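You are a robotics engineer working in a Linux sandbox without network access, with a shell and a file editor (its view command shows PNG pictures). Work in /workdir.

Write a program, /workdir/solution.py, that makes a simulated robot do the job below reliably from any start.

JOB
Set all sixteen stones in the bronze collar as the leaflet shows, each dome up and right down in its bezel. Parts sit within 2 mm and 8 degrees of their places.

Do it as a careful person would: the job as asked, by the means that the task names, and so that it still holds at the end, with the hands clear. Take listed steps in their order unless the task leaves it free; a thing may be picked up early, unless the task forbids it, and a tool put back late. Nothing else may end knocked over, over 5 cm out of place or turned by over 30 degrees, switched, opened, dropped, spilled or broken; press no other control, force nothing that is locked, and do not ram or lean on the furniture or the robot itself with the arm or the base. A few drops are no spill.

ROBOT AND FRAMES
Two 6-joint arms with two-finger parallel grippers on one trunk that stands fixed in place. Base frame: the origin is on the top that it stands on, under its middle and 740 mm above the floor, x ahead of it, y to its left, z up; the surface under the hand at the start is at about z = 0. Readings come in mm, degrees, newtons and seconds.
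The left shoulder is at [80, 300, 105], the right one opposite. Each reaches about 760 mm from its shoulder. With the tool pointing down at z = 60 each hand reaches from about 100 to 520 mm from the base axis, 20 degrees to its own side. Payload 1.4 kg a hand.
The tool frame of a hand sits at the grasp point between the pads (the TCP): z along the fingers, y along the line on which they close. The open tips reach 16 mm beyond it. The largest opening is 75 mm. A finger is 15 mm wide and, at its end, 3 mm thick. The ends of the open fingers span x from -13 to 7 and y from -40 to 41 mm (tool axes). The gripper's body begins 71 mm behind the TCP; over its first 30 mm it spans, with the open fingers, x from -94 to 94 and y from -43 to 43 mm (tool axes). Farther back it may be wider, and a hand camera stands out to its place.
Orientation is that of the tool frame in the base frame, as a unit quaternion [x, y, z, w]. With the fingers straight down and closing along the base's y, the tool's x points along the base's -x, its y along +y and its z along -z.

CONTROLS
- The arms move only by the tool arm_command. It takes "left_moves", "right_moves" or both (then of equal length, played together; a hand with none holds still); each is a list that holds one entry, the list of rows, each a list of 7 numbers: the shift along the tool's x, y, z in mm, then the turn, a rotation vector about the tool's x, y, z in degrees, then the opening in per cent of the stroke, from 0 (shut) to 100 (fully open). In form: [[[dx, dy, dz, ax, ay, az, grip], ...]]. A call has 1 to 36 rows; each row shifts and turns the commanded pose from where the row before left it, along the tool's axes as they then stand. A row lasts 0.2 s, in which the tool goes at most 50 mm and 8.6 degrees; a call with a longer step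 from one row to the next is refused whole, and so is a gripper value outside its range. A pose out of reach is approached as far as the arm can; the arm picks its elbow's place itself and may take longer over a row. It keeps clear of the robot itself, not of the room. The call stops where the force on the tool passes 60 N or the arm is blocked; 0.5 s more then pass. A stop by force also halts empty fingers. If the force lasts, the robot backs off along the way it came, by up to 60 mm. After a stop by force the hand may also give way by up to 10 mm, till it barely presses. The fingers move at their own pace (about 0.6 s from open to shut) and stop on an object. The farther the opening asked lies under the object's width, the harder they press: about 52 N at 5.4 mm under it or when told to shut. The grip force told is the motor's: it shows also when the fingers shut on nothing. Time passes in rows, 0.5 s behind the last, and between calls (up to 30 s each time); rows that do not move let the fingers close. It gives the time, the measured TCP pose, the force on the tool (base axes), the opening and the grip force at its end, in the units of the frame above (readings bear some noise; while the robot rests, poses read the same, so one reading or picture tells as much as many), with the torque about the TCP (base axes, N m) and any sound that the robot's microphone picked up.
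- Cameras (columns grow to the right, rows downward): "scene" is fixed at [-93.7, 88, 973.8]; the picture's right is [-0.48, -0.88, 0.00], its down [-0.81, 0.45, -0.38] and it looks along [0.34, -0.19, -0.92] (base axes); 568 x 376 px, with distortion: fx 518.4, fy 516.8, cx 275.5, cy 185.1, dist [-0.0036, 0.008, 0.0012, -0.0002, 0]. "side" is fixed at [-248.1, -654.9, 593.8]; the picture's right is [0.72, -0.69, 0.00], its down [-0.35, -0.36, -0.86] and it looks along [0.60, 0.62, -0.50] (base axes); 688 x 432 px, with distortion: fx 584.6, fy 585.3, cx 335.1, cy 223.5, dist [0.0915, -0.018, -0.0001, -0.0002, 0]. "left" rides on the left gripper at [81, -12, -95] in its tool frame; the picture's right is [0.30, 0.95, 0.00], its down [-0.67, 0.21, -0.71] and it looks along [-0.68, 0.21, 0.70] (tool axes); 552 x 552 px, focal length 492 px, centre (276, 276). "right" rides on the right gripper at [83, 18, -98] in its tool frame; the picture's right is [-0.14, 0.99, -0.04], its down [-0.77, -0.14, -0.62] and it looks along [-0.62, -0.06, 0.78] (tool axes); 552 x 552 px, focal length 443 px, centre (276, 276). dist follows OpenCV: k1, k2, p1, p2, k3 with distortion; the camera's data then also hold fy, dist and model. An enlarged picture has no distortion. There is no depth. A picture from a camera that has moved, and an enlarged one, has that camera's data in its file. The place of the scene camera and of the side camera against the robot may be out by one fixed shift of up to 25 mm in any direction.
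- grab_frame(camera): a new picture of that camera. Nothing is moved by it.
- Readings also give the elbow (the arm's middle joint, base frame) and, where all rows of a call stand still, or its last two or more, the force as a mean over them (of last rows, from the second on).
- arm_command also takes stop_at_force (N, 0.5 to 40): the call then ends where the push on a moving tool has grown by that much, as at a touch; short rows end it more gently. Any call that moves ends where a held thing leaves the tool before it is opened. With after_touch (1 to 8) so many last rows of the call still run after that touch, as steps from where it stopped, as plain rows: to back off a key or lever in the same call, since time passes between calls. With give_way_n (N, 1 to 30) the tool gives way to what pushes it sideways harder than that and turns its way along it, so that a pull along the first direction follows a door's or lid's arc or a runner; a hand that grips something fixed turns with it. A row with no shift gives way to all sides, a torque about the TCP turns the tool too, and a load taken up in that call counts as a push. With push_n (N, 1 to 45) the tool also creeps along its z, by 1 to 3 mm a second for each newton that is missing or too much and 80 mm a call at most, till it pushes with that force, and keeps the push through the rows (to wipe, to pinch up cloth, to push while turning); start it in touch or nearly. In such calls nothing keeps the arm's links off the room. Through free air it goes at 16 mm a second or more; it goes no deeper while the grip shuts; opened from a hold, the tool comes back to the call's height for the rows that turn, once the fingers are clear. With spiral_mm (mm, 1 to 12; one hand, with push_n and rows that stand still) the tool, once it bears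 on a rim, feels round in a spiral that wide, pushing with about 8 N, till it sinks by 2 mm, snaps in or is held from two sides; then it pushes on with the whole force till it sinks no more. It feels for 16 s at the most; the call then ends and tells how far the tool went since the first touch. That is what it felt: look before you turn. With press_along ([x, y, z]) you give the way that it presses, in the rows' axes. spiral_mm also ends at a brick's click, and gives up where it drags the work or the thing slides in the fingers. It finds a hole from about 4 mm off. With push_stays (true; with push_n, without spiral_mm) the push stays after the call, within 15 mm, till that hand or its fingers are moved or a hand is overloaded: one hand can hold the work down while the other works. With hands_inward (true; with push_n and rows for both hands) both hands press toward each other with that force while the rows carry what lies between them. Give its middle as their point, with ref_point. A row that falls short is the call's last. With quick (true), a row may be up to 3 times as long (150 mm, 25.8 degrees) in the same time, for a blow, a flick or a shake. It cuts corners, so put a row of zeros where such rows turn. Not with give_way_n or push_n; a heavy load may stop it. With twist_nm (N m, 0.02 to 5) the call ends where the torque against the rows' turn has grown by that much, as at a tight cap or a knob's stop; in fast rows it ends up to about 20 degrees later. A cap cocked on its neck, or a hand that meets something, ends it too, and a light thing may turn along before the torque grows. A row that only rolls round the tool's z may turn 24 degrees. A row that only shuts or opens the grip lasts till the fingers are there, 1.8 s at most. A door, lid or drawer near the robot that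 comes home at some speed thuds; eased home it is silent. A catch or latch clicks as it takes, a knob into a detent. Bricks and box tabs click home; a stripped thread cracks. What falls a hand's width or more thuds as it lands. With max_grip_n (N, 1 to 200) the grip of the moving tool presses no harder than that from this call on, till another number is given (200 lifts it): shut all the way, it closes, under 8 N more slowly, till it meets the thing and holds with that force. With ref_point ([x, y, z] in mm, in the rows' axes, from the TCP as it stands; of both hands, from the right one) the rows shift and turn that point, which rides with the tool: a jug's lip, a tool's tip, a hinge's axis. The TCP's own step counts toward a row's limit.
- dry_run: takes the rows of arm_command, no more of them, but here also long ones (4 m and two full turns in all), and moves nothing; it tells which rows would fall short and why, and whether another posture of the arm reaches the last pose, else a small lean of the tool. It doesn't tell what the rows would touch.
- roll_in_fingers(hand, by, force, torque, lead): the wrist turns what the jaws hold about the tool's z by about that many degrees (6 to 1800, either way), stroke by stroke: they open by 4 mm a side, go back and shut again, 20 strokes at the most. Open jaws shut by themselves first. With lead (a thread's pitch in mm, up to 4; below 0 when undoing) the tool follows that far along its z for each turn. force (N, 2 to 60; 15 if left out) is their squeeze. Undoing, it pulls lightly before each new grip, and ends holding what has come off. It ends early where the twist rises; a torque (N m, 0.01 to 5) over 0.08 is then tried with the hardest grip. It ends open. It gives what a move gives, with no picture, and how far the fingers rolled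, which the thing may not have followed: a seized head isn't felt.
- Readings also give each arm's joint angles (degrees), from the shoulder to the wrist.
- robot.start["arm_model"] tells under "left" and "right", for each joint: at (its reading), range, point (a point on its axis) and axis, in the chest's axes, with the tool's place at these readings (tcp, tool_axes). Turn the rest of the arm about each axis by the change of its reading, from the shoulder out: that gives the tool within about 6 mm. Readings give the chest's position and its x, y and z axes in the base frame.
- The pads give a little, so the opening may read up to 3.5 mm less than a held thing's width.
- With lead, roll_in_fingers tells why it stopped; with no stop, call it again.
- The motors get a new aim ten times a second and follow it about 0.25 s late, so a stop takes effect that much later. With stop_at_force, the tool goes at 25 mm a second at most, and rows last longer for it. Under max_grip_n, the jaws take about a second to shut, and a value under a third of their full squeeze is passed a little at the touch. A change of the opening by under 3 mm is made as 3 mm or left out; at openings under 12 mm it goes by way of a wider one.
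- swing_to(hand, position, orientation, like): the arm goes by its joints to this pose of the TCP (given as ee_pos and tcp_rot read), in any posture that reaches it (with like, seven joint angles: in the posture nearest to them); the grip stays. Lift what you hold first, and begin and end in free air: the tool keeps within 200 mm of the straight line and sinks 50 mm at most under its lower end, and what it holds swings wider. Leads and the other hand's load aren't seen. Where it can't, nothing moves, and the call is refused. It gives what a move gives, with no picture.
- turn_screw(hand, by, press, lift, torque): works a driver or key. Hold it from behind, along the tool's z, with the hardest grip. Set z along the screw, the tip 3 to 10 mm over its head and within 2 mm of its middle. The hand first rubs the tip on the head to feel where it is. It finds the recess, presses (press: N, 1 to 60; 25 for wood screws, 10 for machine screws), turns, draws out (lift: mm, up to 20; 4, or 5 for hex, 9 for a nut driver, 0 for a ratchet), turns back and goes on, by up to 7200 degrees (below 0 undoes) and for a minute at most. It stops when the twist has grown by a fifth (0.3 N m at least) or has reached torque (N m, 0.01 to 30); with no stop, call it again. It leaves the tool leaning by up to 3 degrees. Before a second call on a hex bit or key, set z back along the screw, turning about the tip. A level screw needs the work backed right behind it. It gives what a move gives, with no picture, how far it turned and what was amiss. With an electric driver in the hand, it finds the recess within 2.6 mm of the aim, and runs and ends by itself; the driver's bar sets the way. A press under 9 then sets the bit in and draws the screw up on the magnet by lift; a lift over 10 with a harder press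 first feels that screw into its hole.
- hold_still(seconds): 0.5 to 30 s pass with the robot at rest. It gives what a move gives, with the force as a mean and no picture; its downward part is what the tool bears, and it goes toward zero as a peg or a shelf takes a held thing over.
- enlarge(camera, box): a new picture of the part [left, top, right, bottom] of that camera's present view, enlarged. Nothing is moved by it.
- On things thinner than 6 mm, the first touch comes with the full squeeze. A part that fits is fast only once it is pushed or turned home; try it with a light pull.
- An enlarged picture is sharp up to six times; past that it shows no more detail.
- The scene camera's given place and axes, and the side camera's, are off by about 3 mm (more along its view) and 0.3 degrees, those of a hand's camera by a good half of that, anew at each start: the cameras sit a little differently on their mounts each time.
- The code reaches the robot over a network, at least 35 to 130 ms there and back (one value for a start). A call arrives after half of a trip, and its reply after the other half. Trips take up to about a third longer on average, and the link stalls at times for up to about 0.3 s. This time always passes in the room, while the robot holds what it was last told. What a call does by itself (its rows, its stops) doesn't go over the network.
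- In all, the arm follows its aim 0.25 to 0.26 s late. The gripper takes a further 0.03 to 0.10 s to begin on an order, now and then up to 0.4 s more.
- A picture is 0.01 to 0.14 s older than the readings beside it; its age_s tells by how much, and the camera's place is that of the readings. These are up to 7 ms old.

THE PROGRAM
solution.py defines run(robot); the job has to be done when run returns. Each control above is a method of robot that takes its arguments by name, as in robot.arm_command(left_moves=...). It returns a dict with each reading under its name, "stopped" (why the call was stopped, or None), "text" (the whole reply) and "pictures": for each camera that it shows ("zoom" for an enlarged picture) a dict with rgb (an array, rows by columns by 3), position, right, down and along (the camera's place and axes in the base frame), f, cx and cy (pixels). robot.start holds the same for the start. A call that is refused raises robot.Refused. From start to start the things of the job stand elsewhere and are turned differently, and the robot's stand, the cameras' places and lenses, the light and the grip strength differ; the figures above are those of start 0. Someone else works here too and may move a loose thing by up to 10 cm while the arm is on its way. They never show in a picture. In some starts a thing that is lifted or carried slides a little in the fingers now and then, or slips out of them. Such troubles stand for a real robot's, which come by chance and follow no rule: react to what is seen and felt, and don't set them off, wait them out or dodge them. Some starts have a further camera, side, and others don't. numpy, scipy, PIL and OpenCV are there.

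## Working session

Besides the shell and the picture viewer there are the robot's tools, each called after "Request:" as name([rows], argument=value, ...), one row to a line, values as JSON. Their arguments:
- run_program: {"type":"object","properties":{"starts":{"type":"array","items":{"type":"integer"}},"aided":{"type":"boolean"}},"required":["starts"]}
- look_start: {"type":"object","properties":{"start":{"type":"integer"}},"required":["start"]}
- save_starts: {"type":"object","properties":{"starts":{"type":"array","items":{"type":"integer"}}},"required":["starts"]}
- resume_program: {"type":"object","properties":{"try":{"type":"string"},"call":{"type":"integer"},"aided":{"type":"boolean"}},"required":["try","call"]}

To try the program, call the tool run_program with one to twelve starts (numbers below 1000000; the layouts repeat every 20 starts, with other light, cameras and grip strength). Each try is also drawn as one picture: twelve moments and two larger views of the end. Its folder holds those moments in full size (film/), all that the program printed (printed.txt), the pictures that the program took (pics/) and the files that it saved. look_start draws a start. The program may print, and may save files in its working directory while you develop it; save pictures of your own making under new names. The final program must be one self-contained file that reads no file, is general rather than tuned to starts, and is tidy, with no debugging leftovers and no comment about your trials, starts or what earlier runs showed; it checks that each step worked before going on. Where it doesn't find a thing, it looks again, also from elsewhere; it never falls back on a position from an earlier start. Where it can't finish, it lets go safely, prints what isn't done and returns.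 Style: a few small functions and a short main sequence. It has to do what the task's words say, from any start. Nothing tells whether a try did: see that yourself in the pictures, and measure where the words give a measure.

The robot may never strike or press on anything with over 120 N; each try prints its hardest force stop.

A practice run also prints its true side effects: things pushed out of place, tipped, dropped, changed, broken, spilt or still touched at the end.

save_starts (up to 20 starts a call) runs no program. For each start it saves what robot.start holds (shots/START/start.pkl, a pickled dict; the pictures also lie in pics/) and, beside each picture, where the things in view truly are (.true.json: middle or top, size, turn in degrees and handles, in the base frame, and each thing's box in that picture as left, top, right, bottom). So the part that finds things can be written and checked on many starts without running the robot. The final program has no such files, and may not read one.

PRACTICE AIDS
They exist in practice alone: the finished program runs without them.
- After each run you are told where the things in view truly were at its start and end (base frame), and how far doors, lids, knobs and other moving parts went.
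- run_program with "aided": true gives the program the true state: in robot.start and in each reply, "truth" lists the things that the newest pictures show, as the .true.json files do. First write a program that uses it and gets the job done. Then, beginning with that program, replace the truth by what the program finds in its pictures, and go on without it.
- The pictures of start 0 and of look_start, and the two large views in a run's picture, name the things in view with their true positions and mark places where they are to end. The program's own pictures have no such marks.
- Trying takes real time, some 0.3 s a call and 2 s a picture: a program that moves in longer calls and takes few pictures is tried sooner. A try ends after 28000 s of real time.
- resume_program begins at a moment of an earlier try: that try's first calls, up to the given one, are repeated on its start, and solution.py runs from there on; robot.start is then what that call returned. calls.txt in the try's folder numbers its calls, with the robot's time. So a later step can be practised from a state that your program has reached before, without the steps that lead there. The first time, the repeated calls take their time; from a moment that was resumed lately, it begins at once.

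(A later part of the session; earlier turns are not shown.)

```bash
mkdir -p /workdir/src && cd /workdir/src && cat > p0_geometry.py <<'EOF'
"""Set sixteen stones in the bronze collar as the leaflet shows.

Both arms are calibrated against the collar's outline, the leaflet is read, and each stone
is then found, stood dome up if need be, and lowered into its bezel under the hand's camera.
Lengths are in mm and angles in degrees; poses are 4 x 4 matrices.
"""
import math
from dataclasses import dataclass
from itertools import product

import cv2
import numpy as np
from scipy import ndimage
from scipy.spatial.transform import Rotation


class Trouble(Exception):
    """A step did not work out."""


# ---------------------------------------------------------------- geometry

X, Y, Z = 0, 1, 2
UP = np.array([0.0, 0.0, 1.0])


def pose(rotation, position):
    T = np.eye(4)
    T[:3, :3], T[:3, 3] = rotation, position
    return T


def shift(x, y, z):
    return np.array([[1, 0, 0, x], [0, 1, 0, y], [0, 0, 1, z], [0, 0, 0, 1.0]])


def turn(axis, angle):
    T, i, j = np.eye(4), (axis + 1) % 3, (axis + 2) % 3
    T[i, i] = T[j, j] = math.cos(math.radians(angle))
    T[j, i] = math.sin(math.radians(angle))
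    T[i, j] = -T[j, i]
    return T


def inv(T):
    return pose(T[:3, :3].T, -T[:3, :3].T @ T[:3, 3])


def apply(T, points):
    return np.asarray(points) @ T[:3, :3].T + T[:3, 3]


def twist(T):
    """Shift and rotation vector of a pose."""
    return np.concatenate([T[:3, 3], Rotation.from_matrix(T[:3, :3]).as_rotvec(degrees=True)])


def untwist(v):
    return pose(cv2.Rodrigues(np.radians(np.asarray(v[3:6], float)))[0], v[:3])


def unit(v):
    return v / (np.linalg.norm(v, axis=-1, keepdims=True) + 1e-12)


def angle_between(a, b):
    return math.degrees(math.acos(np.clip(unit(a) @ unit(b), -1, 1)))


def distance(A, B):
    return np.linalg.norm(A[:3, 3] - B[:3, 3])


def heading(T):
    return math.degrees(math.atan2(T[1, 0], T[0, 0]))


def lifted(points, z=0.0):
    """Points of a plane as points in space."""
    points = np.asarray(points, float)
    return np.concatenate([points, np.full(points.shape[:-1] + (1,), z)], -1)


def resample(polygon, step):
    """Evenly spaced points on an anticlockwise polygon, and their outward normals."""
    polygon = np.vstack([polygon, polygon[:1]])
    arc = np.r_[0, np.cumsum(np.linalg.norm(np.diff(polygon, axis=0), axis=1))]
    at = np.arange(step / 2, arc[-1], step) + np.array([[-0.1], [0], [0.1]]) * step
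    before, points, after = np.stack([np.interp(at, arc, polygon[:, i]) for i in (X, Y)], -1)
    return points, unit(after - before)[:, ::-1] * (1, -1)


def jacobian(function, x, step=1e-3):
    value = function(x)
    return value, np.stack([(function(x + step * e) - value) / step for e in np.eye(len(x))], -1)


def newton_step(residual, J, weight, offset, sigma):
    """Weighted Gauss-Newton step under a prior that lies at -offset, with spread sigma."""
    prior = 1 / np.square(sigma)
    return -np.linalg.solve(J.T @ (J * weight[:, None]) + np.diag(prior),
                            J.T @ (weight * residual) + prior * offset)


EOF
cat > p2_view.py <<'EOF'
# ---------------------------------------------------------------- pictures

def camera_pose(picture):
    axes = np.column_stack([picture["right"], picture["down"], picture["along"]])
    return pose(Rotation.from_matrix(axes).as_matrix(), picture["position"])


def sample(image, uv, outside=0):
    uv = (uv - 0.5).astype(np.float32)
    return cv2.remap(image, uv[..., 0], uv[..., 1], cv2.INTER_LINEAR, borderValue=outside)


class View:
    """A white-balanced picture, its camera's pose, and a mask of what is hidden in it."""

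    def __init__(self, picture, camera, white):
        self.rgb = (picture["rgb"] / white).astype(np.float32)
        self.f, self.centre = picture["f"], np.array([picture["cx"], picture["cy"]])
        self.camera = camera
        self.hidden = np.zeros(self.rgb.shape[:2], np.uint8)

    def project(self, points, camera=None):
        camera = self.camera if camera is None else camera
        local = (np.asarray(points) - camera[:3, 3]) @ camera[:3, :3]
        return local[..., :2] / np.maximum(local[..., 2:], 1) * self.f + self.centre

    def ray(self, uv):
        return unit(lifted((np.asarray(uv) - self.centre) / self.f, 1) @ self.camera[:3, :3].T)

    def at_height(self, uv, z):
        ray = self.ray(uv)
        return self.camera[:3, 3] + ray * (z - self.camera[Z, 3]) / np.minimum(ray[..., 2:], -1e-3)

    def px_per_mm(self, point):
        return self.f / max(1.0, (point - self.camera[:3, 3]) @ self.camera[:3, Z])

    def silhouette(self, points):
        return cv2.convexHull(self.project(points).astype(np.float32))[:, 0]

    def cover(self, points, margin=0):
        """Mask of a convex body, grown by a margin in pixels."""
        mask = np.zeros_like(self.hidden)
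        hull = np.clip(self.silhouette(points), -2e4, 2e4).astype(np.int32)
        cv2.fillConvexPoly(mask, hull, 1)
        return cv2.polylines(mask, [hull], True, 1, 1 + 2 * int(margin))

    def hide(self, bodies, margin):
        for body in bodies:
            self.hidden |= self.cover(body, margin * self.px_per_mm(body[0]))

    def shows(self, uv):
        return sample(self.hidden, uv, outside=1) == 0

    def flatten(self, image, plane, xs, ys):
        """The image as it lies on a plane; rows run along ys and columns along xs."""
        return sample(image, self.project(apply(plane, lifted(np.dstack(np.meshgrid(xs, ys))))))


EOF
cat > p3_arm.py <<'EOF'
# ---------------------------------------------------------------- the arms

UPPER_ARM, FOREARM, WRIST_DROP = 264.0, (245.0, 60.0), 74.0
DOWN = turn(Y, 180)
WRIST_TO_TOOL = shift(-44, 0, -166.3) @ DOWN
JOINT_LOW = np.array([-135, -75, 24, -84, 8, -114])
JOINT_HIGH = np.array([150, 105, 171, 85, 172, 114])
BASE_PLAY = 0.11
STROKE = 75.0
TIP = 16.0
# A finger from its tip up: z, least x, greatest x and thickness, in the tool's axes.
FINGER = ((16, -5, 7, 3), (-6, -30, 8, 9), (-50, -90, 10, 28), (-72, -90, 10, 28))


def link_frames(side, q):
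    """Frames of the hand's pitch link and of the tool; side is 1 for the left arm, else -1."""
    pitch = (shift(60, 300 * side, 105) @ turn(Z, -side * q[0]) @ shift(20, 0, 0) @ turn(Y, q[1])
             @ shift(0, 0, UPPER_ARM) @ turn(Y, q[2] - 90) @ shift(FOREARM[0], 0, FOREARM[1])
             @ turn(Y, q[3] - 90) @ shift(0, 0, -WRIST_DROP))
    return pitch, pitch @ turn(X, side * (q[4] - 90)) @ turn(Z, side * q[5]) @ WRIST_TO_TOOL


def forward(side, q):
    return link_frames(side, q)[1]


def inverse(side, tool):
    """Joint angles for a tool pose; out of reach, those of the stretched arm."""
    wrist = tool @ inv(WRIST_TO_TOOL)
    x, y, z = wrist[:3, 3] - (60, 300 * side, 105)
    swing = math.degrees(math.atan2(y, x))
    R = turn(Z, -swing) @ wrist
    pitch, lean, roll = math.atan2(R[0, 2], R[2, 2]), math.asin(-R[1, 2]), math.atan2(R[1, 0], R[1, 1])
    out, up = math.hypot(x, y) - 20 + WRIST_DROP * math.sin(pitch), z + WRIST_DROP * math.cos(pitch)
    span, fore = math.hypot(out, up), math.hypot(*FOREARM)
    rise = math.acos(np.clip((UPPER_ARM ** 2 + span ** 2 - fore ** 2) / (2 * UPPER_ARM * span), -1, 1))
    bend = math.acos(np.clip((span ** 2 - UPPER_ARM ** 2 - fore ** 2) / (2 * UPPER_ARM * fore), -1, 1))
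    shoulder, elbow = math.atan2(out, up) - rise, bend + math.atan2(FOREARM[1], FOREARM[0])
    return np.degrees([-side * math.radians(swing), shoulder, elbow, pitch + math.pi - shoulder - elbow,
                       math.pi / 2 + side * lean, side * roll])


def joint_room(q):
    return min((q - JOINT_LOW).min(), (JOINT_HIGH - q).min())


def finger_bodies(width):
    """Convex pieces of the fingers and the palm, in the tool's axes."""
    bodies = [np.array([(x, sign * (width / 2 + out), z) for z, x0, x1, thick in pair
                        for x in (x0, x1) for out in (0, thick)])
              for sign in (1, -1) for pair in zip(FINGER, FINGER[1:])]
    return bodies + [np.array(list(product((-90, 5), (-45, 45), (-58, -72))), float)]


class Arm:
    """One arm, with a model of how its true pose differs from its readings."""

    # Spread of the errors: base pose, offsets of joints 2 to 6, wrist sag, camera bracket.
    ERROR_SIGMA = np.array([4, 4, 4, 1, 1, 3, 1, 1, 3, 3, 3, 0.6, 0.6, 2.5, 2.5, 2.5, 0.25, 0.25, 0.25])

    def __init__(self, robot, hand):
        self.robot, self.hand, self.side = robot, hand, 1 if hand == "left" else -1
        self.reply = robot.start
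        picture = robot.start["pictures"][hand]
        axes = Rotation.from_matrix(np.transpose(robot.start["arm_model"][hand]["tool_axes"]))
        self.aim = pose(axes.as_matrix(), self.read("ee_pos"))
        self.bracket = inv(self.aim) @ camera_pose(picture)
        self.eye = self.bracket.copy()
        self.white = np.ones(3)
        self.lens = View(picture, self.eye, self.white)
        self.errors = np.zeros(len(self.ERROR_SIGMA))
        self.play = 0.0
        self.opening = STROKE

    def read(self, name):
        return self.reply[f"{self.hand}_{name}"]

    def reading(self):
        return pose(Rotation.from_quat(self.read("tcp_rot")).as_matrix(), self.read("ee_pos"))

    def joints(self):
        return inverse(self.side, self.reading())

    def camera_at(self, q, play=0.0, errors=None):
        e = self.errors if errors is None else errors
        sag = np.sin(np.radians([q[1] + q[2] + q[3] - 180, q[4] - 90])) * e[11:13]
        q = q + (play, e[6], e[7], e[8] - sag[0], e[9] - sag[1], e[10])
        base = shift(60, 300 * self.side, 105)
        return base @ untwist(e) @ inv(base) @ forward(self.side, q) @ self.bracket @ untwist(e[13:])

    def tool(self):
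        """Where the tool truly is."""
        return self.camera_at(self.joints(), self.play) @ inv(self.eye)

    def solve(self, tool):
        """The joint readings at which the tool truly has this pose."""
        q, camera = inverse(self.side, tool), tool @ self.eye
        for _ in range(3):
            q = inverse(self.side, camera @ inv(self.camera_at(q)) @ forward(self.side, q))
        return q

    def line(self, start, goal, step):
        """Joint angles along a straight way on which the hand turns as the joints allow."""
        first, last = forward(self.side, start), forward(self.side, goal)
        count = math.ceil(max(distance(first, last) / step, np.abs(goal - start).max() / 6, 1))
        way = []
        for share in np.arange(1, count + 1) / count:
            q = start + share * (goal - start)
            tool = forward(self.side, q)
            tool[:3, 3] = first[:3, 3] + share * (last - first)[:3, 3]
            straight = inverse(self.side, tool)
            way.append(np.clip(straight, JOINT_LOW - 1, JOINT_HIGH + 1))
        return way

    def play_rows(self, rows, **options):
        before = self.joints()[0]
        moves = {f"{self.hand}_moves": [[[*map(float, row), 100 * self.opening / STROKE] for row in rows]]}
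        try:
            self.reply = self.robot.arm_command(**moves, **options)
        except self.robot.Refused as refusal:
            raise Trouble(f"a move was refused: {refusal}") from refusal
        self.play = np.clip(self.play + before - self.joints()[0], -BASE_PLAY, BASE_PLAY)
        return self.reply["stopped"]

    def rows_along(self, way):
        rows, last = [], self.aim
        for tool in (forward(self.side, q) for q in way):
            step = twist(inv(last) @ tool)
            parts = math.ceil(max(np.linalg.norm(step[:3]) / 48, np.linalg.norm(step[3:]) / 8.4, 1))
            stops = [untwist(step * i / parts) for i in range(parts + 1)]
            rows += [twist(inv(a) @ b) for a, b in zip(stops, stops[1:])]
            last = tool
        return rows

    def follow(self, way, **options):
        """Move through these joint angles; tell why the move was stopped, if it was."""
        rows, goal = self.rows_along(way), forward(self.side, way[-1])
        for i in range(0, len(rows), 36):
            stopped = self.play_rows(rows[i:i + 36], **options)
            if stopped:
                self.aim = self.reading()
                return stopped
        self.aim = goal @ untwist(0.7 * twist(inv(goal) @ self.reading()))
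        return None

    def go(self, tool, step=30.0, **options):
        goal = self.solve(tool)
        if joint_room(goal) < -2:
            raise Trouble("a pose is out of reach")
        return self.follow(self.line(inverse(self.side, self.aim), goal, step), **options)

    def settle(self, tool, within=0.7, step=10.0):
        """Go to a pose and correct what the soft joints leave over."""
        for _ in range(5):
            if self.go(tool, step):
                raise Trouble("the hand met something")
            if distance(self.tool(), tool) < within:
                break

    def set_opening(self, width, **options):
        self.opening = float(np.clip(width, 0, STROKE))
        self.play_rows(np.zeros((3, 6)), **options)
        return self.read("width")

    def look(self, point=None, radius=0.0):
        """A picture from the hand: all of it, or enlarged round a point."""
        height, width = self.lens.hidden.shape
        box = [0, 0, width, height]
        if point is not None:
            self.lens.camera = self.tool() @ self.eye
            half = int(np.clip(radius * self.lens.px_per_mm(point), width / 12, min(width, height) / 2))
            u, v = np.clip(self.lens.project(point), half, (width - half, height - half))
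            box = [int(u) - half, int(v) - half, int(u) + half, int(v) + half]
        picture = self.robot.enlarge(camera=self.hand, box=box)["pictures"]["zoom"]
        q = inverse(self.side, camera_pose(picture) @ inv(self.bracket))
        view = View(picture, self.camera_at(q, self.play), self.white)
        view.joints, view.play, view.tool = q, self.play, view.camera @ inv(self.eye)
        view.hide([apply(view.tool, body) for body in finger_bodies(self.read("width"))], 1.0)
        return view

    def gazing(self, point, rotation, reach):
        """The tool pose that shows a point from that far, in the free half of the picture."""
        sight = unit(self.eye[:3, :3] @ (0, -0.26, 1))
        return shift(*point) @ rotation @ shift(*-(self.eye[:3, 3] + reach * sight))


EOF
cat > p1_shapes.py <<'EOF'
# ---------------------------------------------------------------- the parts, at scale 1

def polar(radius, angle):
    """Collar coordinates: the origin is the middle of the neck, and the collar hangs toward -y."""
    return np.stack([radius * np.sin(np.radians(angle)), -radius * np.cos(np.radians(angle))], -1)


def collar_outline():
    outer, inner = np.linspace(-96.9, 96.9, 195), np.linspace(99.8, -99.8, 101)
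    return np.vstack([polar(126 + 5 * np.abs(np.cos(np.pi * outer / 21)), outer), polar(51.6, inner)])


COLLAR = collar_outline()
COLLAR_EDGE, COLLAR_NORMAL = map(lifted, resample(COLLAR, 1.5))
PAD = np.array([(-138, -141), (138, -141), (138, 34), (-138, 34)])


EOF
cat > p4_collar.py <<'EOF'
# ---------------------------------------------------------------- seeing the collar

def goldness(rgb):
    return (rgb[..., 1] - rgb[..., 2]) / (rgb[..., 1] + rgb[..., 2] + 12)


def peak_offset(values, index):
    """Sub-sample place of each row's peak."""
    rows = np.arange(len(index))
    a, b, c = (values[rows, index + i] for i in (-1, 0, 1))
    return np.clip(0.5 * (a - c) / np.minimum(a - 2 * b + c, -1e-6), -1, 1)


def collar_edges(view, camera, scale, reach):
    """Search across the expected outline for the step from bronze to the dark pad."""
    points = COLLAR_EDGE * scale
    uv = view.project(points, camera)
    normal = unit(view.project(points + 0.1 * np.cross(UP, COLLAR_NORMAL), camera) - uv)[:, ::-1] * (-1, 1)
    steps = np.arange(-reach - 5, reach + 5.1, 0.5)
    lines = uv[:, None] + normal[:, None] * steps[:, None]
    rgb, shown = sample(view.rgb, lines), view.shows(lines)
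    gold, level = goldness(rgb), rgb @ (0.4, 0.6, -0.7)
    fall = -ndimage.gaussian_filter1d(level, 1.5, axis=1, order=1)[:, 10:-10]
    inside, outside = np.s_[:, 2:-18], np.s_[:, 18:-2]
    score = fall / (np.abs(level[inside]) + 10) * shown[inside] * shown[outside]
    score *= (gold[inside] - gold[outside] > 0.13) & (gold[inside] > 0.2)
    best = np.clip(score.argmax(1), 1, score.shape[1] - 2)
    found = score[np.arange(len(best)), best] > 0.02
    edge = uv + normal * (steps[best + 10] + 0.5 * peak_offset(fall, best))[:, None]
    return found, edge[found], normal[found], shown.all(1).sum()


def track_collar(view, collar, scale, reaches=(24, 14, 7, 3, 3)):
    """Refine the collar's pose in a picture; give it, its edge points and their share of those in view."""
    camera, bias = inv(collar) @ view.camera, np.zeros(2)
    for reach in reaches:
        found, edge, normal, expected = collar_edges(view, camera, scale, reach)
        if found.sum() < 30:
            return collar, 0, 0.0
        points = COLLAR_EDGE[found] * scale
        wall = np.outer(((camera[:3, 3] - points) * COLLAR_NORMAL[found]).sum(1) > 0, UP)
        for _ in range(4):
            state = np.r_[np.zeros(6), bias]
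            miss, J = jacobian(lambda v: v[6] + (normal * (
                view.project(points - wall * v[7], camera @ untwist(v)) - edge)).sum(1), state)
            noise = max(0.15, 1.5 * np.median(np.abs(miss)))
            weight = 1 / (noise ** 2 + (miss / 2) ** 2 + (miss / 3) ** 4 / noise ** 2)
            step = newton_step(miss, J, weight, state, [10, 10, 10, 3, 3, 3, 0.3, 0.15])
            camera, bias = camera @ untwist(step), bias + step[6:]
    count = int((np.abs(miss) < 0.8).sum())
    return view.camera @ inv(camera), count, count / max(expected, 1)


def search_collar(view, scales, height):
    """Find the collar anywhere in a picture; give its pose and scale, or None."""
    xs, ys = np.arange(-100, 720, 4), np.arange(-480, 480, 4)
    gold = np.clip(10 * (goldness(view.rgb) - 0.36), -1, 1) * (1 - view.hidden)
    top, matches = view.flatten(gold, shift(0, 0, height), xs, ys), []
    for scale, yaw in product(scales, range(0, 360, 7)):
        pattern = np.zeros((101, 101), np.float32)
        for polygon, value in ((PAD, -1), (COLLAR, 1)):
            corners = apply(turn(Z, yaw), lifted(polygon))[:, :2] * scale / 4 + 50
            cv2.fillPoly(pattern, [np.round(corners * 16).astype(np.int32)], value, shift=4)
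        _, score, _, (i, j) = cv2.minMaxLoc(cv2.matchTemplate(top, pattern, cv2.TM_CCORR))
        matches.append((score, scale, shift(xs[i + 50], ys[j + 50], height) @ turn(Z, yaw)))
    matches.sort(key=lambda match: -match[0])
    fits = [(*track_collar(view, guess, scale, (30, 20, 12, 6, 3, 3)), scale) for _, scale, guess in matches[:8]]
    collar, count, share, scale = max(fits, key=lambda fit: fit[1])
    if count < 0.6 * len(COLLAR_EDGE) or share < 0.8 or angle_between(collar[:3, Z], UP) > 12:
        return None
    return collar, scale


def fit_calibration(arms, sightings, collar, scale):
    """Fit the arms' errors and the collar's pose and scale to all sightings of the collar."""
    sigma = np.concatenate([[100, 100, 20, 30, 0.1]] + [Arm.ERROR_SIGMA] * len(arms))
    prior = np.r_[collar[:2, 3], 28, heading(collar), 1, np.zeros(len(sigma) - 5)]
    x = np.concatenate([collar[:3, 3], [heading(collar), scale]] + [arm.errors for arm in arms])
    focus = shift(0, -50, 220)

    def misses(x):
        errors, result = dict(zip(arms, np.split(x[5:], len(arms)))), []
        for arm, view, seen in sightings:
            camera = shift(*x[:3]) @ turn(Z, x[3]) @ pose(seen[:3, :3], seen[:3, 3] * x[4])
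            model = arm.camera_at(view.joints, view.play, errors[arm])
            result.append(twist(inv(model @ focus) @ camera @ focus) / (0.4, 0.4, 0.4, 0.1, 0.1, 0.1))
        return np.concatenate(result)

    for softness in (1e3, 10, 3):
        miss, J = jacobian(misses, x)
        x = x + newton_step(miss, J, 1 / np.hypot(1, miss / softness), x - prior, sigma)
    for arm, errors in zip(arms, np.split(x[5:], len(arms))):
        arm.errors = errors
    return shift(*x[:3]) @ turn(Z, x[3]), x[4], np.sqrt(np.mean(misses(x) ** 2))


EOF
cd /workdir && cat > build.sh <<'EOF'
cd /workdir && cat src/p*.py > dev/core.py
EOF
cat > solution.py <<'EOF'
import sys, pickle, time
sys.path.insert(0,'/workdir/dev')
from core import *
np.set_printoptions(precision=2, suppress=True, linewidth=200)
def run(robot):
    log=[]; out=open('log.txt','w')
    arms=[Arm(robot,h) for h in ('left','right')]
    def snap(arm,tag,point=None,radius=0,**k):
        v=arm.look(point,radius)
        log.append(dict(tag=tag,hand=arm.hand,png=cv2.imencode('.png',v.rgb.round().astype(np.uint8))[1],f=v.f,c=v.centre,camera=v.camera,tool=v.tool,width=arm.read('width'),**k))
        return v
    def park(arm): arm.go(shift(270,330*arm.side,170)@turn(Y,-15)@DOWN)
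    def free(arm,T,z=95):
        P=apply(T,[[-134,0,-166],[-94,60,-50],[-94,-60,-50],[90,0,-95],[0,40,16],[0,-40,16]])
        r=np.hypot(P[:,0]-60,P[:,1]-300*arm.side)
        return joint_room(arm.solve(T))>0 and (P[:,0]-0.5*P[:,2]).max()<400 and P[:,2].min()>z and r.min()>110 and P[:,0].min()>70
    for arm in arms: park(arm)
    sightings=[];collar=None;rng=np.random.default_rng(0)
    for arm in arms:
        s=arm.side
        T=arm.gazing((290,-30,30),turn(Z,-s*55)@turn(Y,-22)@DOWN,430)
        print(arm.solve(T),T[:3,3],file=out)
        arm.go(T); v=snap(arm,'first')
        r=search_collar(v,(0.9,1,1.1),28)
        if r is None:
            print('search failed',arm.hand)
            if collar is None: return
        else:
            c,sc=r; seen=inv(c)@v.camera; seen[:3,3]/=sc; sightings.append((arm,v,seen))
            if collar is None: collar,scale=c,sc
            collar,scale,e=fit_calibration(arms,sightings,collar,scale)
        mid=apply(collar,(0,-55,0));cands=[]
        for _ in range(600):
            T=arm.gazing(mid+np.r_[rng.uniform(-40,40,2),0],turn(Z,-s*rng.uniform(-50,150))@turn(Y,rng.uniform(-30,30))@turn(X,rng.uniform(-25,25))@DOWN,rng.uniform(190,380))
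            if free(arm,T) and T[2,3]<260: cands.append((T,arm.solve(T)))
        Q=[arm.joints()];pick=[]
        for k in range(10):
            T,q=max(cands,key=lambda c:min(np.linalg.norm((c[1]-p)*(2,1,1,1,1.5,.5)) for p in Q));Q.append(q);pick.append((T,q))
        while pick:
            i=int(np.argmin([np.abs(q-arm.joints()).max() for T,q in pick]));T,q=pick.pop(i)
            st=arm.follow(arm.line(arm.joints(),q,30)); v=snap(arm,'cal')
            c,n,sh=track_collar(v,collar,scale)
            print(st,twist(inv(forward(s,q))@arm.reading()),n,round(sh,2),twist(inv(collar)@c),file=out)
            if sh>.7:
                seen=inv(c)@v.camera; seen[:3,3]/=scale; sightings.append((arm,v,seen))
                collar,scale,e=fit_calibration(arms,sightings,collar,scale)
        print(twist(collar),scale,e,arm.errors,file=out)
        for z,pit in ((90,40),(170,52)):
            arm.go(arm.gazing((540,-20,z),turn(Z,-s*25)@turn(Y,-pit)@DOWN,450)); snap(arm,'leaflet')
        park(arm)
        for w in (50,0):
            w=arm.set_opening(w)
            for sg in (1,-1)[:1+(w>10)]: snap(arm,'tip',apply(arm.tool(),(6,sg*(w/2+1),14)),5)
        arm.set_opening(75)
    truth=robot.start['truth'];b=truth[0]
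    M=collar@inv(shift(*b['centre'][:2],b['foot_top_z'][1]-4*scale)@turn(Z,b['yaw'])@shift(0,53*scale,0))
    for arm in arms:
        s=arm.side
        def best(p,reach,want):
            c=[]
            for yaw,pit,lean in product(range(-180,180,20),range(-30,31,10),(-20,0,20)):
                T=arm.gazing(p,turn(Z,yaw)@turn(Y,pit)@turn(X,lean)@DOWN,reach)
                c.append((angle_between((T@arm.eye)[:3,3]-p,np.array(want))+abs(lean)*.2+abs(yaw)*.02,T))
            c.sort(key=lambda c:c[0])
            return next((T for _,T in c if free(arm,T,65)),None)
        for y,x in ((170,200),(170,390),(340,390),(340,220)):
            T=best(np.array([x,y*s,10.]),340,UP)
            if T is not None: arm.go(T); snap(arm,'survey')
        for want in ((-.3,0,1),(-.5,s*.9,1)):
          for t in truth[1:]:
            if t['centre'][1]*s<0: continue
            p=apply(M,t['centre']);T=best(p,220,want)
            if T is None: continue
            st=arm.go(T); snap(arm,'stone',p,30,truth=t,p=p)
            if st: print(st,file=out)
        for r,a in ((68,0),(68,27*s),(68,81*s),(107,0),(107,21*s),(107,84*s)):
            p=apply(collar,lifted(polar(r*scale,a)));T=best(p,190,(0,0,1) if s>0 else (-.6,-.6,1))
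            if T is None: continue
            arm.go(T);v=snap(arm,'full');c,n,sh=track_collar(v,collar,scale);snap(arm,'bezel',p,22,collar=c,at=(r,a))
        park(arm)
    pickle.dump(dict(log=log,collar=collar,scale=scale,truth=truth,M=M,errors=[a.errors for a in arms]),open('log.pkl','wb'))
EOF
sh build.sh
```

```text
(no output)
```

Request:
run_program(starts=[1], aided=true)

```text
start 1: the program crashed; ended at 46 s after 35 calls; force stops 0; side effects: none; picture: runs/006_start1/film.png
truly, at the start (base frame, mm): collar setting block middle [284.0, -57.0, 16.0], turned 8.0 degrees; carnelian oval middle [389.0, 222.0, 14.0], turned 129.0 degrees; amethyst oval middle [306.0, -363.0, 10.0], turned -16.0 degrees; malachite drop middle [228.0, -325.0, 14.0], turned -59.0 degrees; turquoise drop middle [378.0, 181.0, 14.0], turned -19.0 degrees; large lapis drop middle [421.0, 278.0, 14.0], turned -88.0 degrees; turquoise drop middle [221.0, 298.0, 5.0], turned -7.0 degrees; malachite drop middle [404.0, -218.0, 10.0], turned 13.0 degrees; amethyst oval middle [357.0, -348.0, 14.0], turned -31.0 degrees; carnelian oval middle [301.0, -332.0, 14.0], turned 44.0 degrees; malachite cabochon middle [388.0, 264.0, 14.0], turned -107.0 degrees; lapis square middle [340.0, 174.0, 14.0], turned 44.0 degrees; amber square middle [268.0, -257.0, 14.0], turned 104.0 degrees; howlite hexagon middle [393.0, -309.0, 14.0], turned 175.0 degrees; amber square middle [238.0, 184.0, 14.0], turned -128.0 degrees; lapis square middle [326.0, -271.0, 14.0], turned 159.0 degrees
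truly, at the end (base frame, mm): collar setting block middle [284.0, -57.0, 16.0], turned 8.0 degrees; carnelian oval middle [389.0, 222.0, 14.0], turned 129.0 degrees; amethyst oval middle [306.0, -363.0, 10.0], turned -16.0 degrees; malachite drop middle [228.0, -325.0, 14.0], turned -59.0 degrees; turquoise drop middle [378.0, 181.0, 14.0], turned -19.0 degrees; large lapis drop middle [421.0, 278.0, 14.0], turned -88.0 degrees; turquoise drop middle [221.0, 298.0, 5.0], turned -7.0 degrees; malachite drop middle [404.0, -218.0, 10.0], turned 13.0 degrees; amethyst oval middle [357.0, -348.0, 14.0], turned -31.0 degrees; carnelian oval middle [301.0, -332.0, 14.0], turned 44.0 degrees; malachite cabochon middle [388.0, 264.0, 14.0], turned -107.0 degrees; lapis square middle [340.0, 174.0, 14.0], turned 44.0 degrees; amber square middle [268.0, -257.0, 14.0], turned 104.0 degrees; howlite hexagon middle [393.0, -309.0, 14.0], turned 175.0 degrees; amber square middle [238.0, 184.0, 14.0], turned -128.0 degrees; lapis square middle [326.0, -271.0, 14.0], turned 159.0 degrees
Traceback (most recent call last):
  File "solution.py", line 23, in run
    arm.go(T); v=snap(arm,'first')
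    ~~~~~~^^^
  File "/workdir/dev/core.py", line 328, in go
    raise Trouble("a pose is out of reach")
core.Trouble: a pose is out of reach
```

```bash
cd /workdir; cat runs/006_start1/log.txt
```

```text
[ 75.23 -22.39  96.79  84.84  97.44  18.86] [114.54 122.34 232.9 ]
None [ 3.87 -0.15  0.94 -0.32 -0.23  0.38] 279 0.97 [-10.89   1.67   4.42   0.05   0.41   0.04]
None [ 2.19 -3.1   1.35 -0.33 -0.02  0.38] 289 1.0 [-1.55  2.88 -1.97  0.44 -0.45  0.09]
None [-2.16 -1.02 -2.87  0.47  0.68 -0.16] 288 1.03 [ 0.5   0.94 -0.36  0.1  -0.01 -0.03]
None [ 0.95  0.34  4.88 -0.47  0.21 -0.04] 285 1.0 [-0.16 -0.08 -0.15 -0.12  0.07  0.06]
None [-1.81 -2.01 -2.83  0.49  0.21 -0.31] 301 0.93 [-1.53 -0.55 -0.53  0.1   0.2   0.17]
None [-0.99 -2.27 -0.08 -0.69  0.34 -0.2 ] 356 0.96 [-0.86  0.95 -0.36 -0.12 -0.08 -0.09]
None [ 1.03 -0.37 -0.89 -0.33 -0.23 -0.52] 394 0.99 [ 0.54  1.05  0.2  -0.04 -0.1  -0.13]
None [ 0.94 -0.88  0.09  0.17 -0.42 -0.05] 360 1.01 [-0.33 -0.15  0.14  0.02  0.01 -0.2 ]
None [-0.08 -1.91  0.61 -0.04  0.12  0.56] 301 1.0 [ 0.45 -0.52 -0.42 -0.08  0.17  0.07]
None [-1.67  0.8   1.14 -0.    0.48 -0.14] 394 0.93 [-0.09  0.26  0.75 -0.33  0.04 -0.02]
[291.08  -9.05  29.97   0.     0.     7.2 ] 0.9543222067323415 0.8910900597902286 [-0.   -0.   -0.08  0.36 -0.65 -0.    0.43 -0.19 -3.47 -0.8  -1.33 -0.01  0.01 -1.8   0.29  0.07 -0.05 -0.09 -0.02]
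[ 54.18 -21.77  85.41  94.36  89.69  -0.76] [ 155.82 -166.69  273.44]
```

```bash
cd /workdir/src && cat > p7_scene.py <<'EOF'
# ---------------------------------------------------------------- the bench, and ways through it

COLLAR_HEIGHT = 32.0
BLOCK_LOW, BLOCK_HIGH = np.array([-147, -150, -COLLAR_HEIGHT]), np.array([147, 43, 0.0])
CARRY_HEIGHT = 62.0


def box(frame, low, high):
    """An obstacle: the transform into its own axes, and its half size."""
    low, high = np.asarray(low, float), np.asarray(high, float)
    return inv(frame @ shift(*(low + high) / 2)), (high - low) / 2


def gaps(points, boxes):
    """Distance of each point from the nearest box, negative inside."""
    frames, halves = (np.array(column) for column in zip(*boxes))
    over = np.abs(points @ frames[:, :3, :3].transpose(0, 2, 1) + frames[:, None, :3, 3]) - halves[:, None]
    return (np.linalg.norm(np.maximum(over, 0), axis=2) + np.minimum(over.max(2), 0)).min(0)


def finger_points():
    zs, *columns = np.array(FINGER[::-1], float).T
    levels = [(z, *(np.interp(z, zs, c) for c in columns)) for z in (16, 11, 5, -3, -14, -30, -50, -72)]
    return np.array([(x, y, z) for z, x0, x1, thick in levels for x in np.linspace(x0, x1, 4) for y in (0, thick)])


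FINGER_POINTS = finger_points()


class Scene:
    """What is known of the bench; the leaflet is given a wide berth until it has been seen."""

    def __init__(self, robot):
        self.arms = [Arm(robot, "left"), Arm(robot, "right")]
        self.collar, self.scale = None, 1.0
        self.leaflet = box(shift(400, 0, 0) @ turn(Y, 20), (0, -270, 0), (200, 270, 400))
        self.trays, self.stones = [], []

    def table(self):
        return 0.0 if self.collar is None else self.collar[Z, 3] - COLLAR_HEIGHT * self.scale

    def obstacles(self, without=None):
        boxes = [box(shift(0, 0, self.table()), (-500, -900, -100), (900, 900, 0)), self.leaflet,
                 box(np.eye(4), (-55, -55, 0), (55, 55, 110)), box(np.eye(4), (-90, -25, 0), (25, 25, 900))]
        if self.collar is None:
            return boxes + [box(np.eye(4), (90, -290, 0), (470, 230, 50))]
        boxes.append(box(self.collar, BLOCK_LOW * self.scale, BLOCK_HIGH * self.scale))
        return boxes + self.trays + [stone.box() for stone in self.stones if stone is not without]


def clearance(arm, q, width, boxes):
    """The least room that the hand has at these joint angles, from the boxes and from its own arm."""
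    camera = arm.camera_at(q)
    tool, pitch = camera @ inv(arm.eye), link_frames(arm.side, q)[0]
    finger = FINGER_POINTS + (0, width / 2, 0)
    local = np.vstack([finger, finger * (1, -1, 1), (-44, 0, -100), (20, 0, -105)])
    points = np.vstack([apply(tool, local), camera[:3, 3], apply(pitch, [(0, 0, 0), (65, 0, 0), (0, 0, 74)])])
    radii = np.r_[0.08 * (TIP - local[:-2, Z]), 50, 20, 24, 45, 48, 55]
    shoulder = shift(60, 300 * arm.side, 105) @ turn(Z, -arm.side * q[0]) @ shift(20, 0, 0)
    own = [box(shoulder, (-62, -46, -110), (36, 46, 36)),
           box(shoulder @ turn(Y, q[1]), (-34, -40, 0), (34, 40, UPPER_ARM))]
    return (gaps(points, boxes + own) - radii).min()


def find_way(scene, arm, goal, without=None):
    """Joint angles of a free way to the goal: straight, over the top, or by the middle of the arm's range."""
    start, boxes = inverse(arm.side, arm.aim), scene.obstacles(without)
    width = max(arm.opening, arm.read("width"))
    height = scene.table() + COLLAR_HEIGHT + CARRY_HEIGHT

    def raised(q, toward=None):
        tool = forward(arm.side, q)
        tool[Z, 3] = max(tool[Z, 3], height)
        if toward is not None:
            tool[:2, 3] = toward
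        return np.clip(inverse(arm.side, tool), JOINT_LOW, JOINT_HIGH)

    middle = (280, 200 * arm.side)
    ends = [(forward(arm.side, q), clearance(arm, q, width, boxes)) for q in (start, goal)]

    def free(q):
        tool = forward(arm.side, q)
        needed = min(18, *(room - 2.5 + 0.15 * distance(tool, end) for end, room in ends))
        return clearance(arm, q, width, boxes) > min(needed, 3 if tool[Z, 3] > height - 5 else 18)

    for stops in ([], [raised(start), raised(goal)],
                  [raised(start), raised(start, middle), raised(goal, middle), raised(goal)]):
        stops = [start, *stops, goal]
        way = [q for a, b in zip(stops, stops[1:]) if np.abs(a - b).max() > 0.01 for q in arm.line(a, b, 30)]
        if all(map(free, way)):
            return way or [goal]
    return None


def travel(scene, arm, tool, without=None):
    way = find_way(scene, arm, arm.solve(tool), without)
    if way is None:
        raise Trouble("no free way for the hand")
    if arm.follow(way):
        raise Trouble("the hand was stopped on its way")


GAZES = [(turn(Z, yaw) @ turn(Y, pitch) @ turn(X, lean) @ DOWN, 0.2 * abs(lean))
         for yaw, pitch, lean in product(range(-180, 180, 15), range(-60, 31, 10), (-25, -12, 0, 12, 25))]


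def aim_camera(scene, arm, point, reach, cost, height=0.0):
    """Bring the camera to face a point; cost rates the direction from the point to the camera."""
    boxes, now, options = scene.obstacles(), arm.joints(), []
    back = -unit(arm.eye[:3, :3] @ (0, -0.26, 1))
    for rating, rotation in sorted(((cost(R[:3, :3] @ back) + extra, R) for R, extra in GAZES), key=lambda g: g[0]):
        if options and rating > min(option[0] for option in options) + 5:
            break
        tool = arm.gazing(point, rotation, reach)
        if tool[Z, 3] < height or joint_room(inverse(arm.side, tool)) < -6:
            continue
        q = arm.solve(tool)
        if joint_room(q) > 0 and clearance(arm, q, STROKE, boxes) > 15:
            options.append((rating + 0.08 * np.abs(q - now).max(), q))
    for _, q in sorted(options, key=lambda option: option[0])[:8]:
        way = find_way(scene, arm, q)
        if way is not None and not arm.follow(way):
            return True
    return False


def toward(direction):
    return lambda sight: angle_between(sight, np.asarray(direction, float))


EOF
cd /workdir && python3 - <<'EOF'
s=open('solution.py').read()
s=s.replace("arms=[Arm(robot,h) for h in ('left','right')]","scene=Scene(robot);arms=scene.arms")
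s=s.replace("""        T=arm.gazing((290,-30,30),turn(Z,-s*55)@turn(Y,-22)@DOWN,430)
        print(arm.solve(T),T[:3,3],file=out)
        arm.go(T); v=snap(arm,'first')
""","""        print(aim_camera(scene,arm,np.array((290,-30,30)),420,toward((-.2,.4*s,1))),arm.joints(),file=out)
        v=snap(arm,'first')
""")
s=s.replace("""        for z,pit in ((90,40),(170,52)):
            arm.go(arm.gazing((540,-20,z),turn(Z,-s*25)@turn(Y,-pit)@DOWN,450)); snap(arm,'leaflet')
""","""        scene.collar,scene.scale=collar,scale
        for z in (90,170):
            if aim_camera(scene,arm,np.array((540,-20,z)),480,toward((-1,.35*s,.45))): snap(arm,'leaflet')
""")
s=s.replace("def park(arm): arm.go(shift(270,330*arm.side,170)@turn(Y,-15)@DOWN)","def park(arm): travel(scene,arm,shift(270,330*arm.side,170)@turn(Y,-15)@DOWN)").replace("for arm in arms: park(arm)","for arm in arms: arm.go(shift(270,330*arm.side,170)@turn(Y,-15)@DOWN)")
s=s.replace("""            T=best(np.array([x,y*s,10.]),340,UP)
            if T is not None: arm.go(T); snap(arm,'survey')""","""            if aim_camera(scene,arm,np.array([x,y*s,10.]),340,toward(UP)): snap(arm,'survey')""")
s=s.replace(""";T=best(p,220,want)
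            if T is None: continue
            st=arm.go(T); snap(arm,'stone',p,30,truth=t,p=p)
            if st: print(st,file=out)""","""
            if aim_camera(scene,arm,p,220,toward(want),75): snap(arm,'stone',p,30,truth=t,p=p)
            else: print('no view',t,file=out)""")
s=s.replace(""";T=best(p,190,(0,0,1) if s>0 else (-.6,-.6,1))
            if T is None: continue
            arm.go(T);""","""
            if not aim_camera(scene,arm,p,190,toward((0,0,1) if s>0 else (-.6,-.6,1))): continue
            """)
open('solution.py','w').write(s)
EOF
sh build.sh
```

```text
(no output)
```

Request:
run_program(starts=[1], aided=true)

```text
start 1: the program ran to its end; ended at 215 s after 175 calls; force stops 0; side effects: none; picture: runs/007_start1/film.png
truly, at the start (base frame, mm): collar setting block middle [284.0, -57.0, 16.0], turned 8.0 degrees; carnelian oval middle [389.0, 222.0, 14.0], turned 129.0 degrees; amethyst oval middle [306.0, -363.0, 10.0], turned -16.0 degrees; malachite drop middle [228.0, -325.0, 14.0], turned -59.0 degrees; turquoise drop middle [378.0, 181.0, 14.0], turned -19.0 degrees; large lapis drop middle [421.0, 278.0, 14.0], turned -88.0 degrees; turquoise drop middle [221.0, 298.0, 5.0], turned -7.0 degrees; malachite drop middle [404.0, -218.0, 10.0], turned 13.0 degrees; amethyst oval middle [357.0, -348.0, 14.0], turned -31.0 degrees; carnelian oval middle [301.0, -332.0, 14.0], turned 44.0 degrees; malachite cabochon middle [388.0, 264.0, 14.0], turned -107.0 degrees; lapis square middle [340.0, 174.0, 14.0], turned 44.0 degrees; amber square middle [268.0, -257.0, 14.0], turned 104.0 degrees; howlite hexagon middle [393.0, -309.0, 14.0], turned 175.0 degrees; amber square middle [238.0, 184.0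, 14.0], turned -128.0 degrees; lapis square middle [326.0, -271.0, 14.0], turned 159.0 degrees
truly, at the end (base frame, mm): collar setting block middle [284.0, -57.0, 16.0], turned 8.0 degrees; carnelian oval middle [389.0, 222.0, 14.0], turned 129.0 degrees; amethyst oval middle [306.0, -363.0, 10.0], turned -16.0 degrees; malachite drop middle [228.0, -325.0, 14.0], turned -59.0 degrees; turquoise drop middle [378.0, 181.0, 14.0], turned -19.0 degrees; large lapis drop middle [421.0, 278.0, 14.0], turned -88.0 degrees; turquoise drop middle [221.0, 298.0, 5.0], turned -7.0 degrees; malachite drop middle [404.0, -218.0, 10.0], turned 13.0 degrees; amethyst oval middle [357.0, -348.0, 14.0], turned -31.0 degrees; carnelian oval middle [301.0, -332.0, 14.0], turned 44.0 degrees; malachite cabochon middle [388.0, 264.0, 14.0], turned -107.0 degrees; lapis square middle [340.0, 174.0, 14.0], turned 44.0 degrees; amber square middle [268.0, -257.0, 14.0], turned 104.0 degrees; howlite hexagon middle [393.0, -309.0, 14.0], turned 175.0 degrees; amber square middle [238.0, 184.0, 14.0], turned -128.0 degrees; lapis square middle [326.0, -271.0, 14.0], turned 159.0 degrees
```

```bash
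cd /workdir; grep -v ^None runs/007_start1/log.txt
```

```text
True [  64.96  -29.97  105.6    72.36  111.56 -112.68]
[290.82  -9.03  28.46   0.     0.     7.34] 0.9543852406750609 0.9196613909347141 [ 0.    0.   -0.02  0.44 -0.74  0.    0.28  0.27 -3.79 -0.83 -1.22 -0.14  0.01 -1.98  0.24  0.18 -0.01 -0.07 -0.  ]
True [ 23.33 -30.33  98.39  80.73  67.33 111.68]
[284.54 -13.56  29.77   0.     0.     6.27] 0.9539811994991815 0.7862376231926973 [ 0.42  0.32 -1.28 -0.08 -0.51 -1.4   0.2   0.03  0.21  0.33 -0.85  0.22  0.33 -0.62  0.22  0.8  -0.13 -0.02 -0.  ]
```

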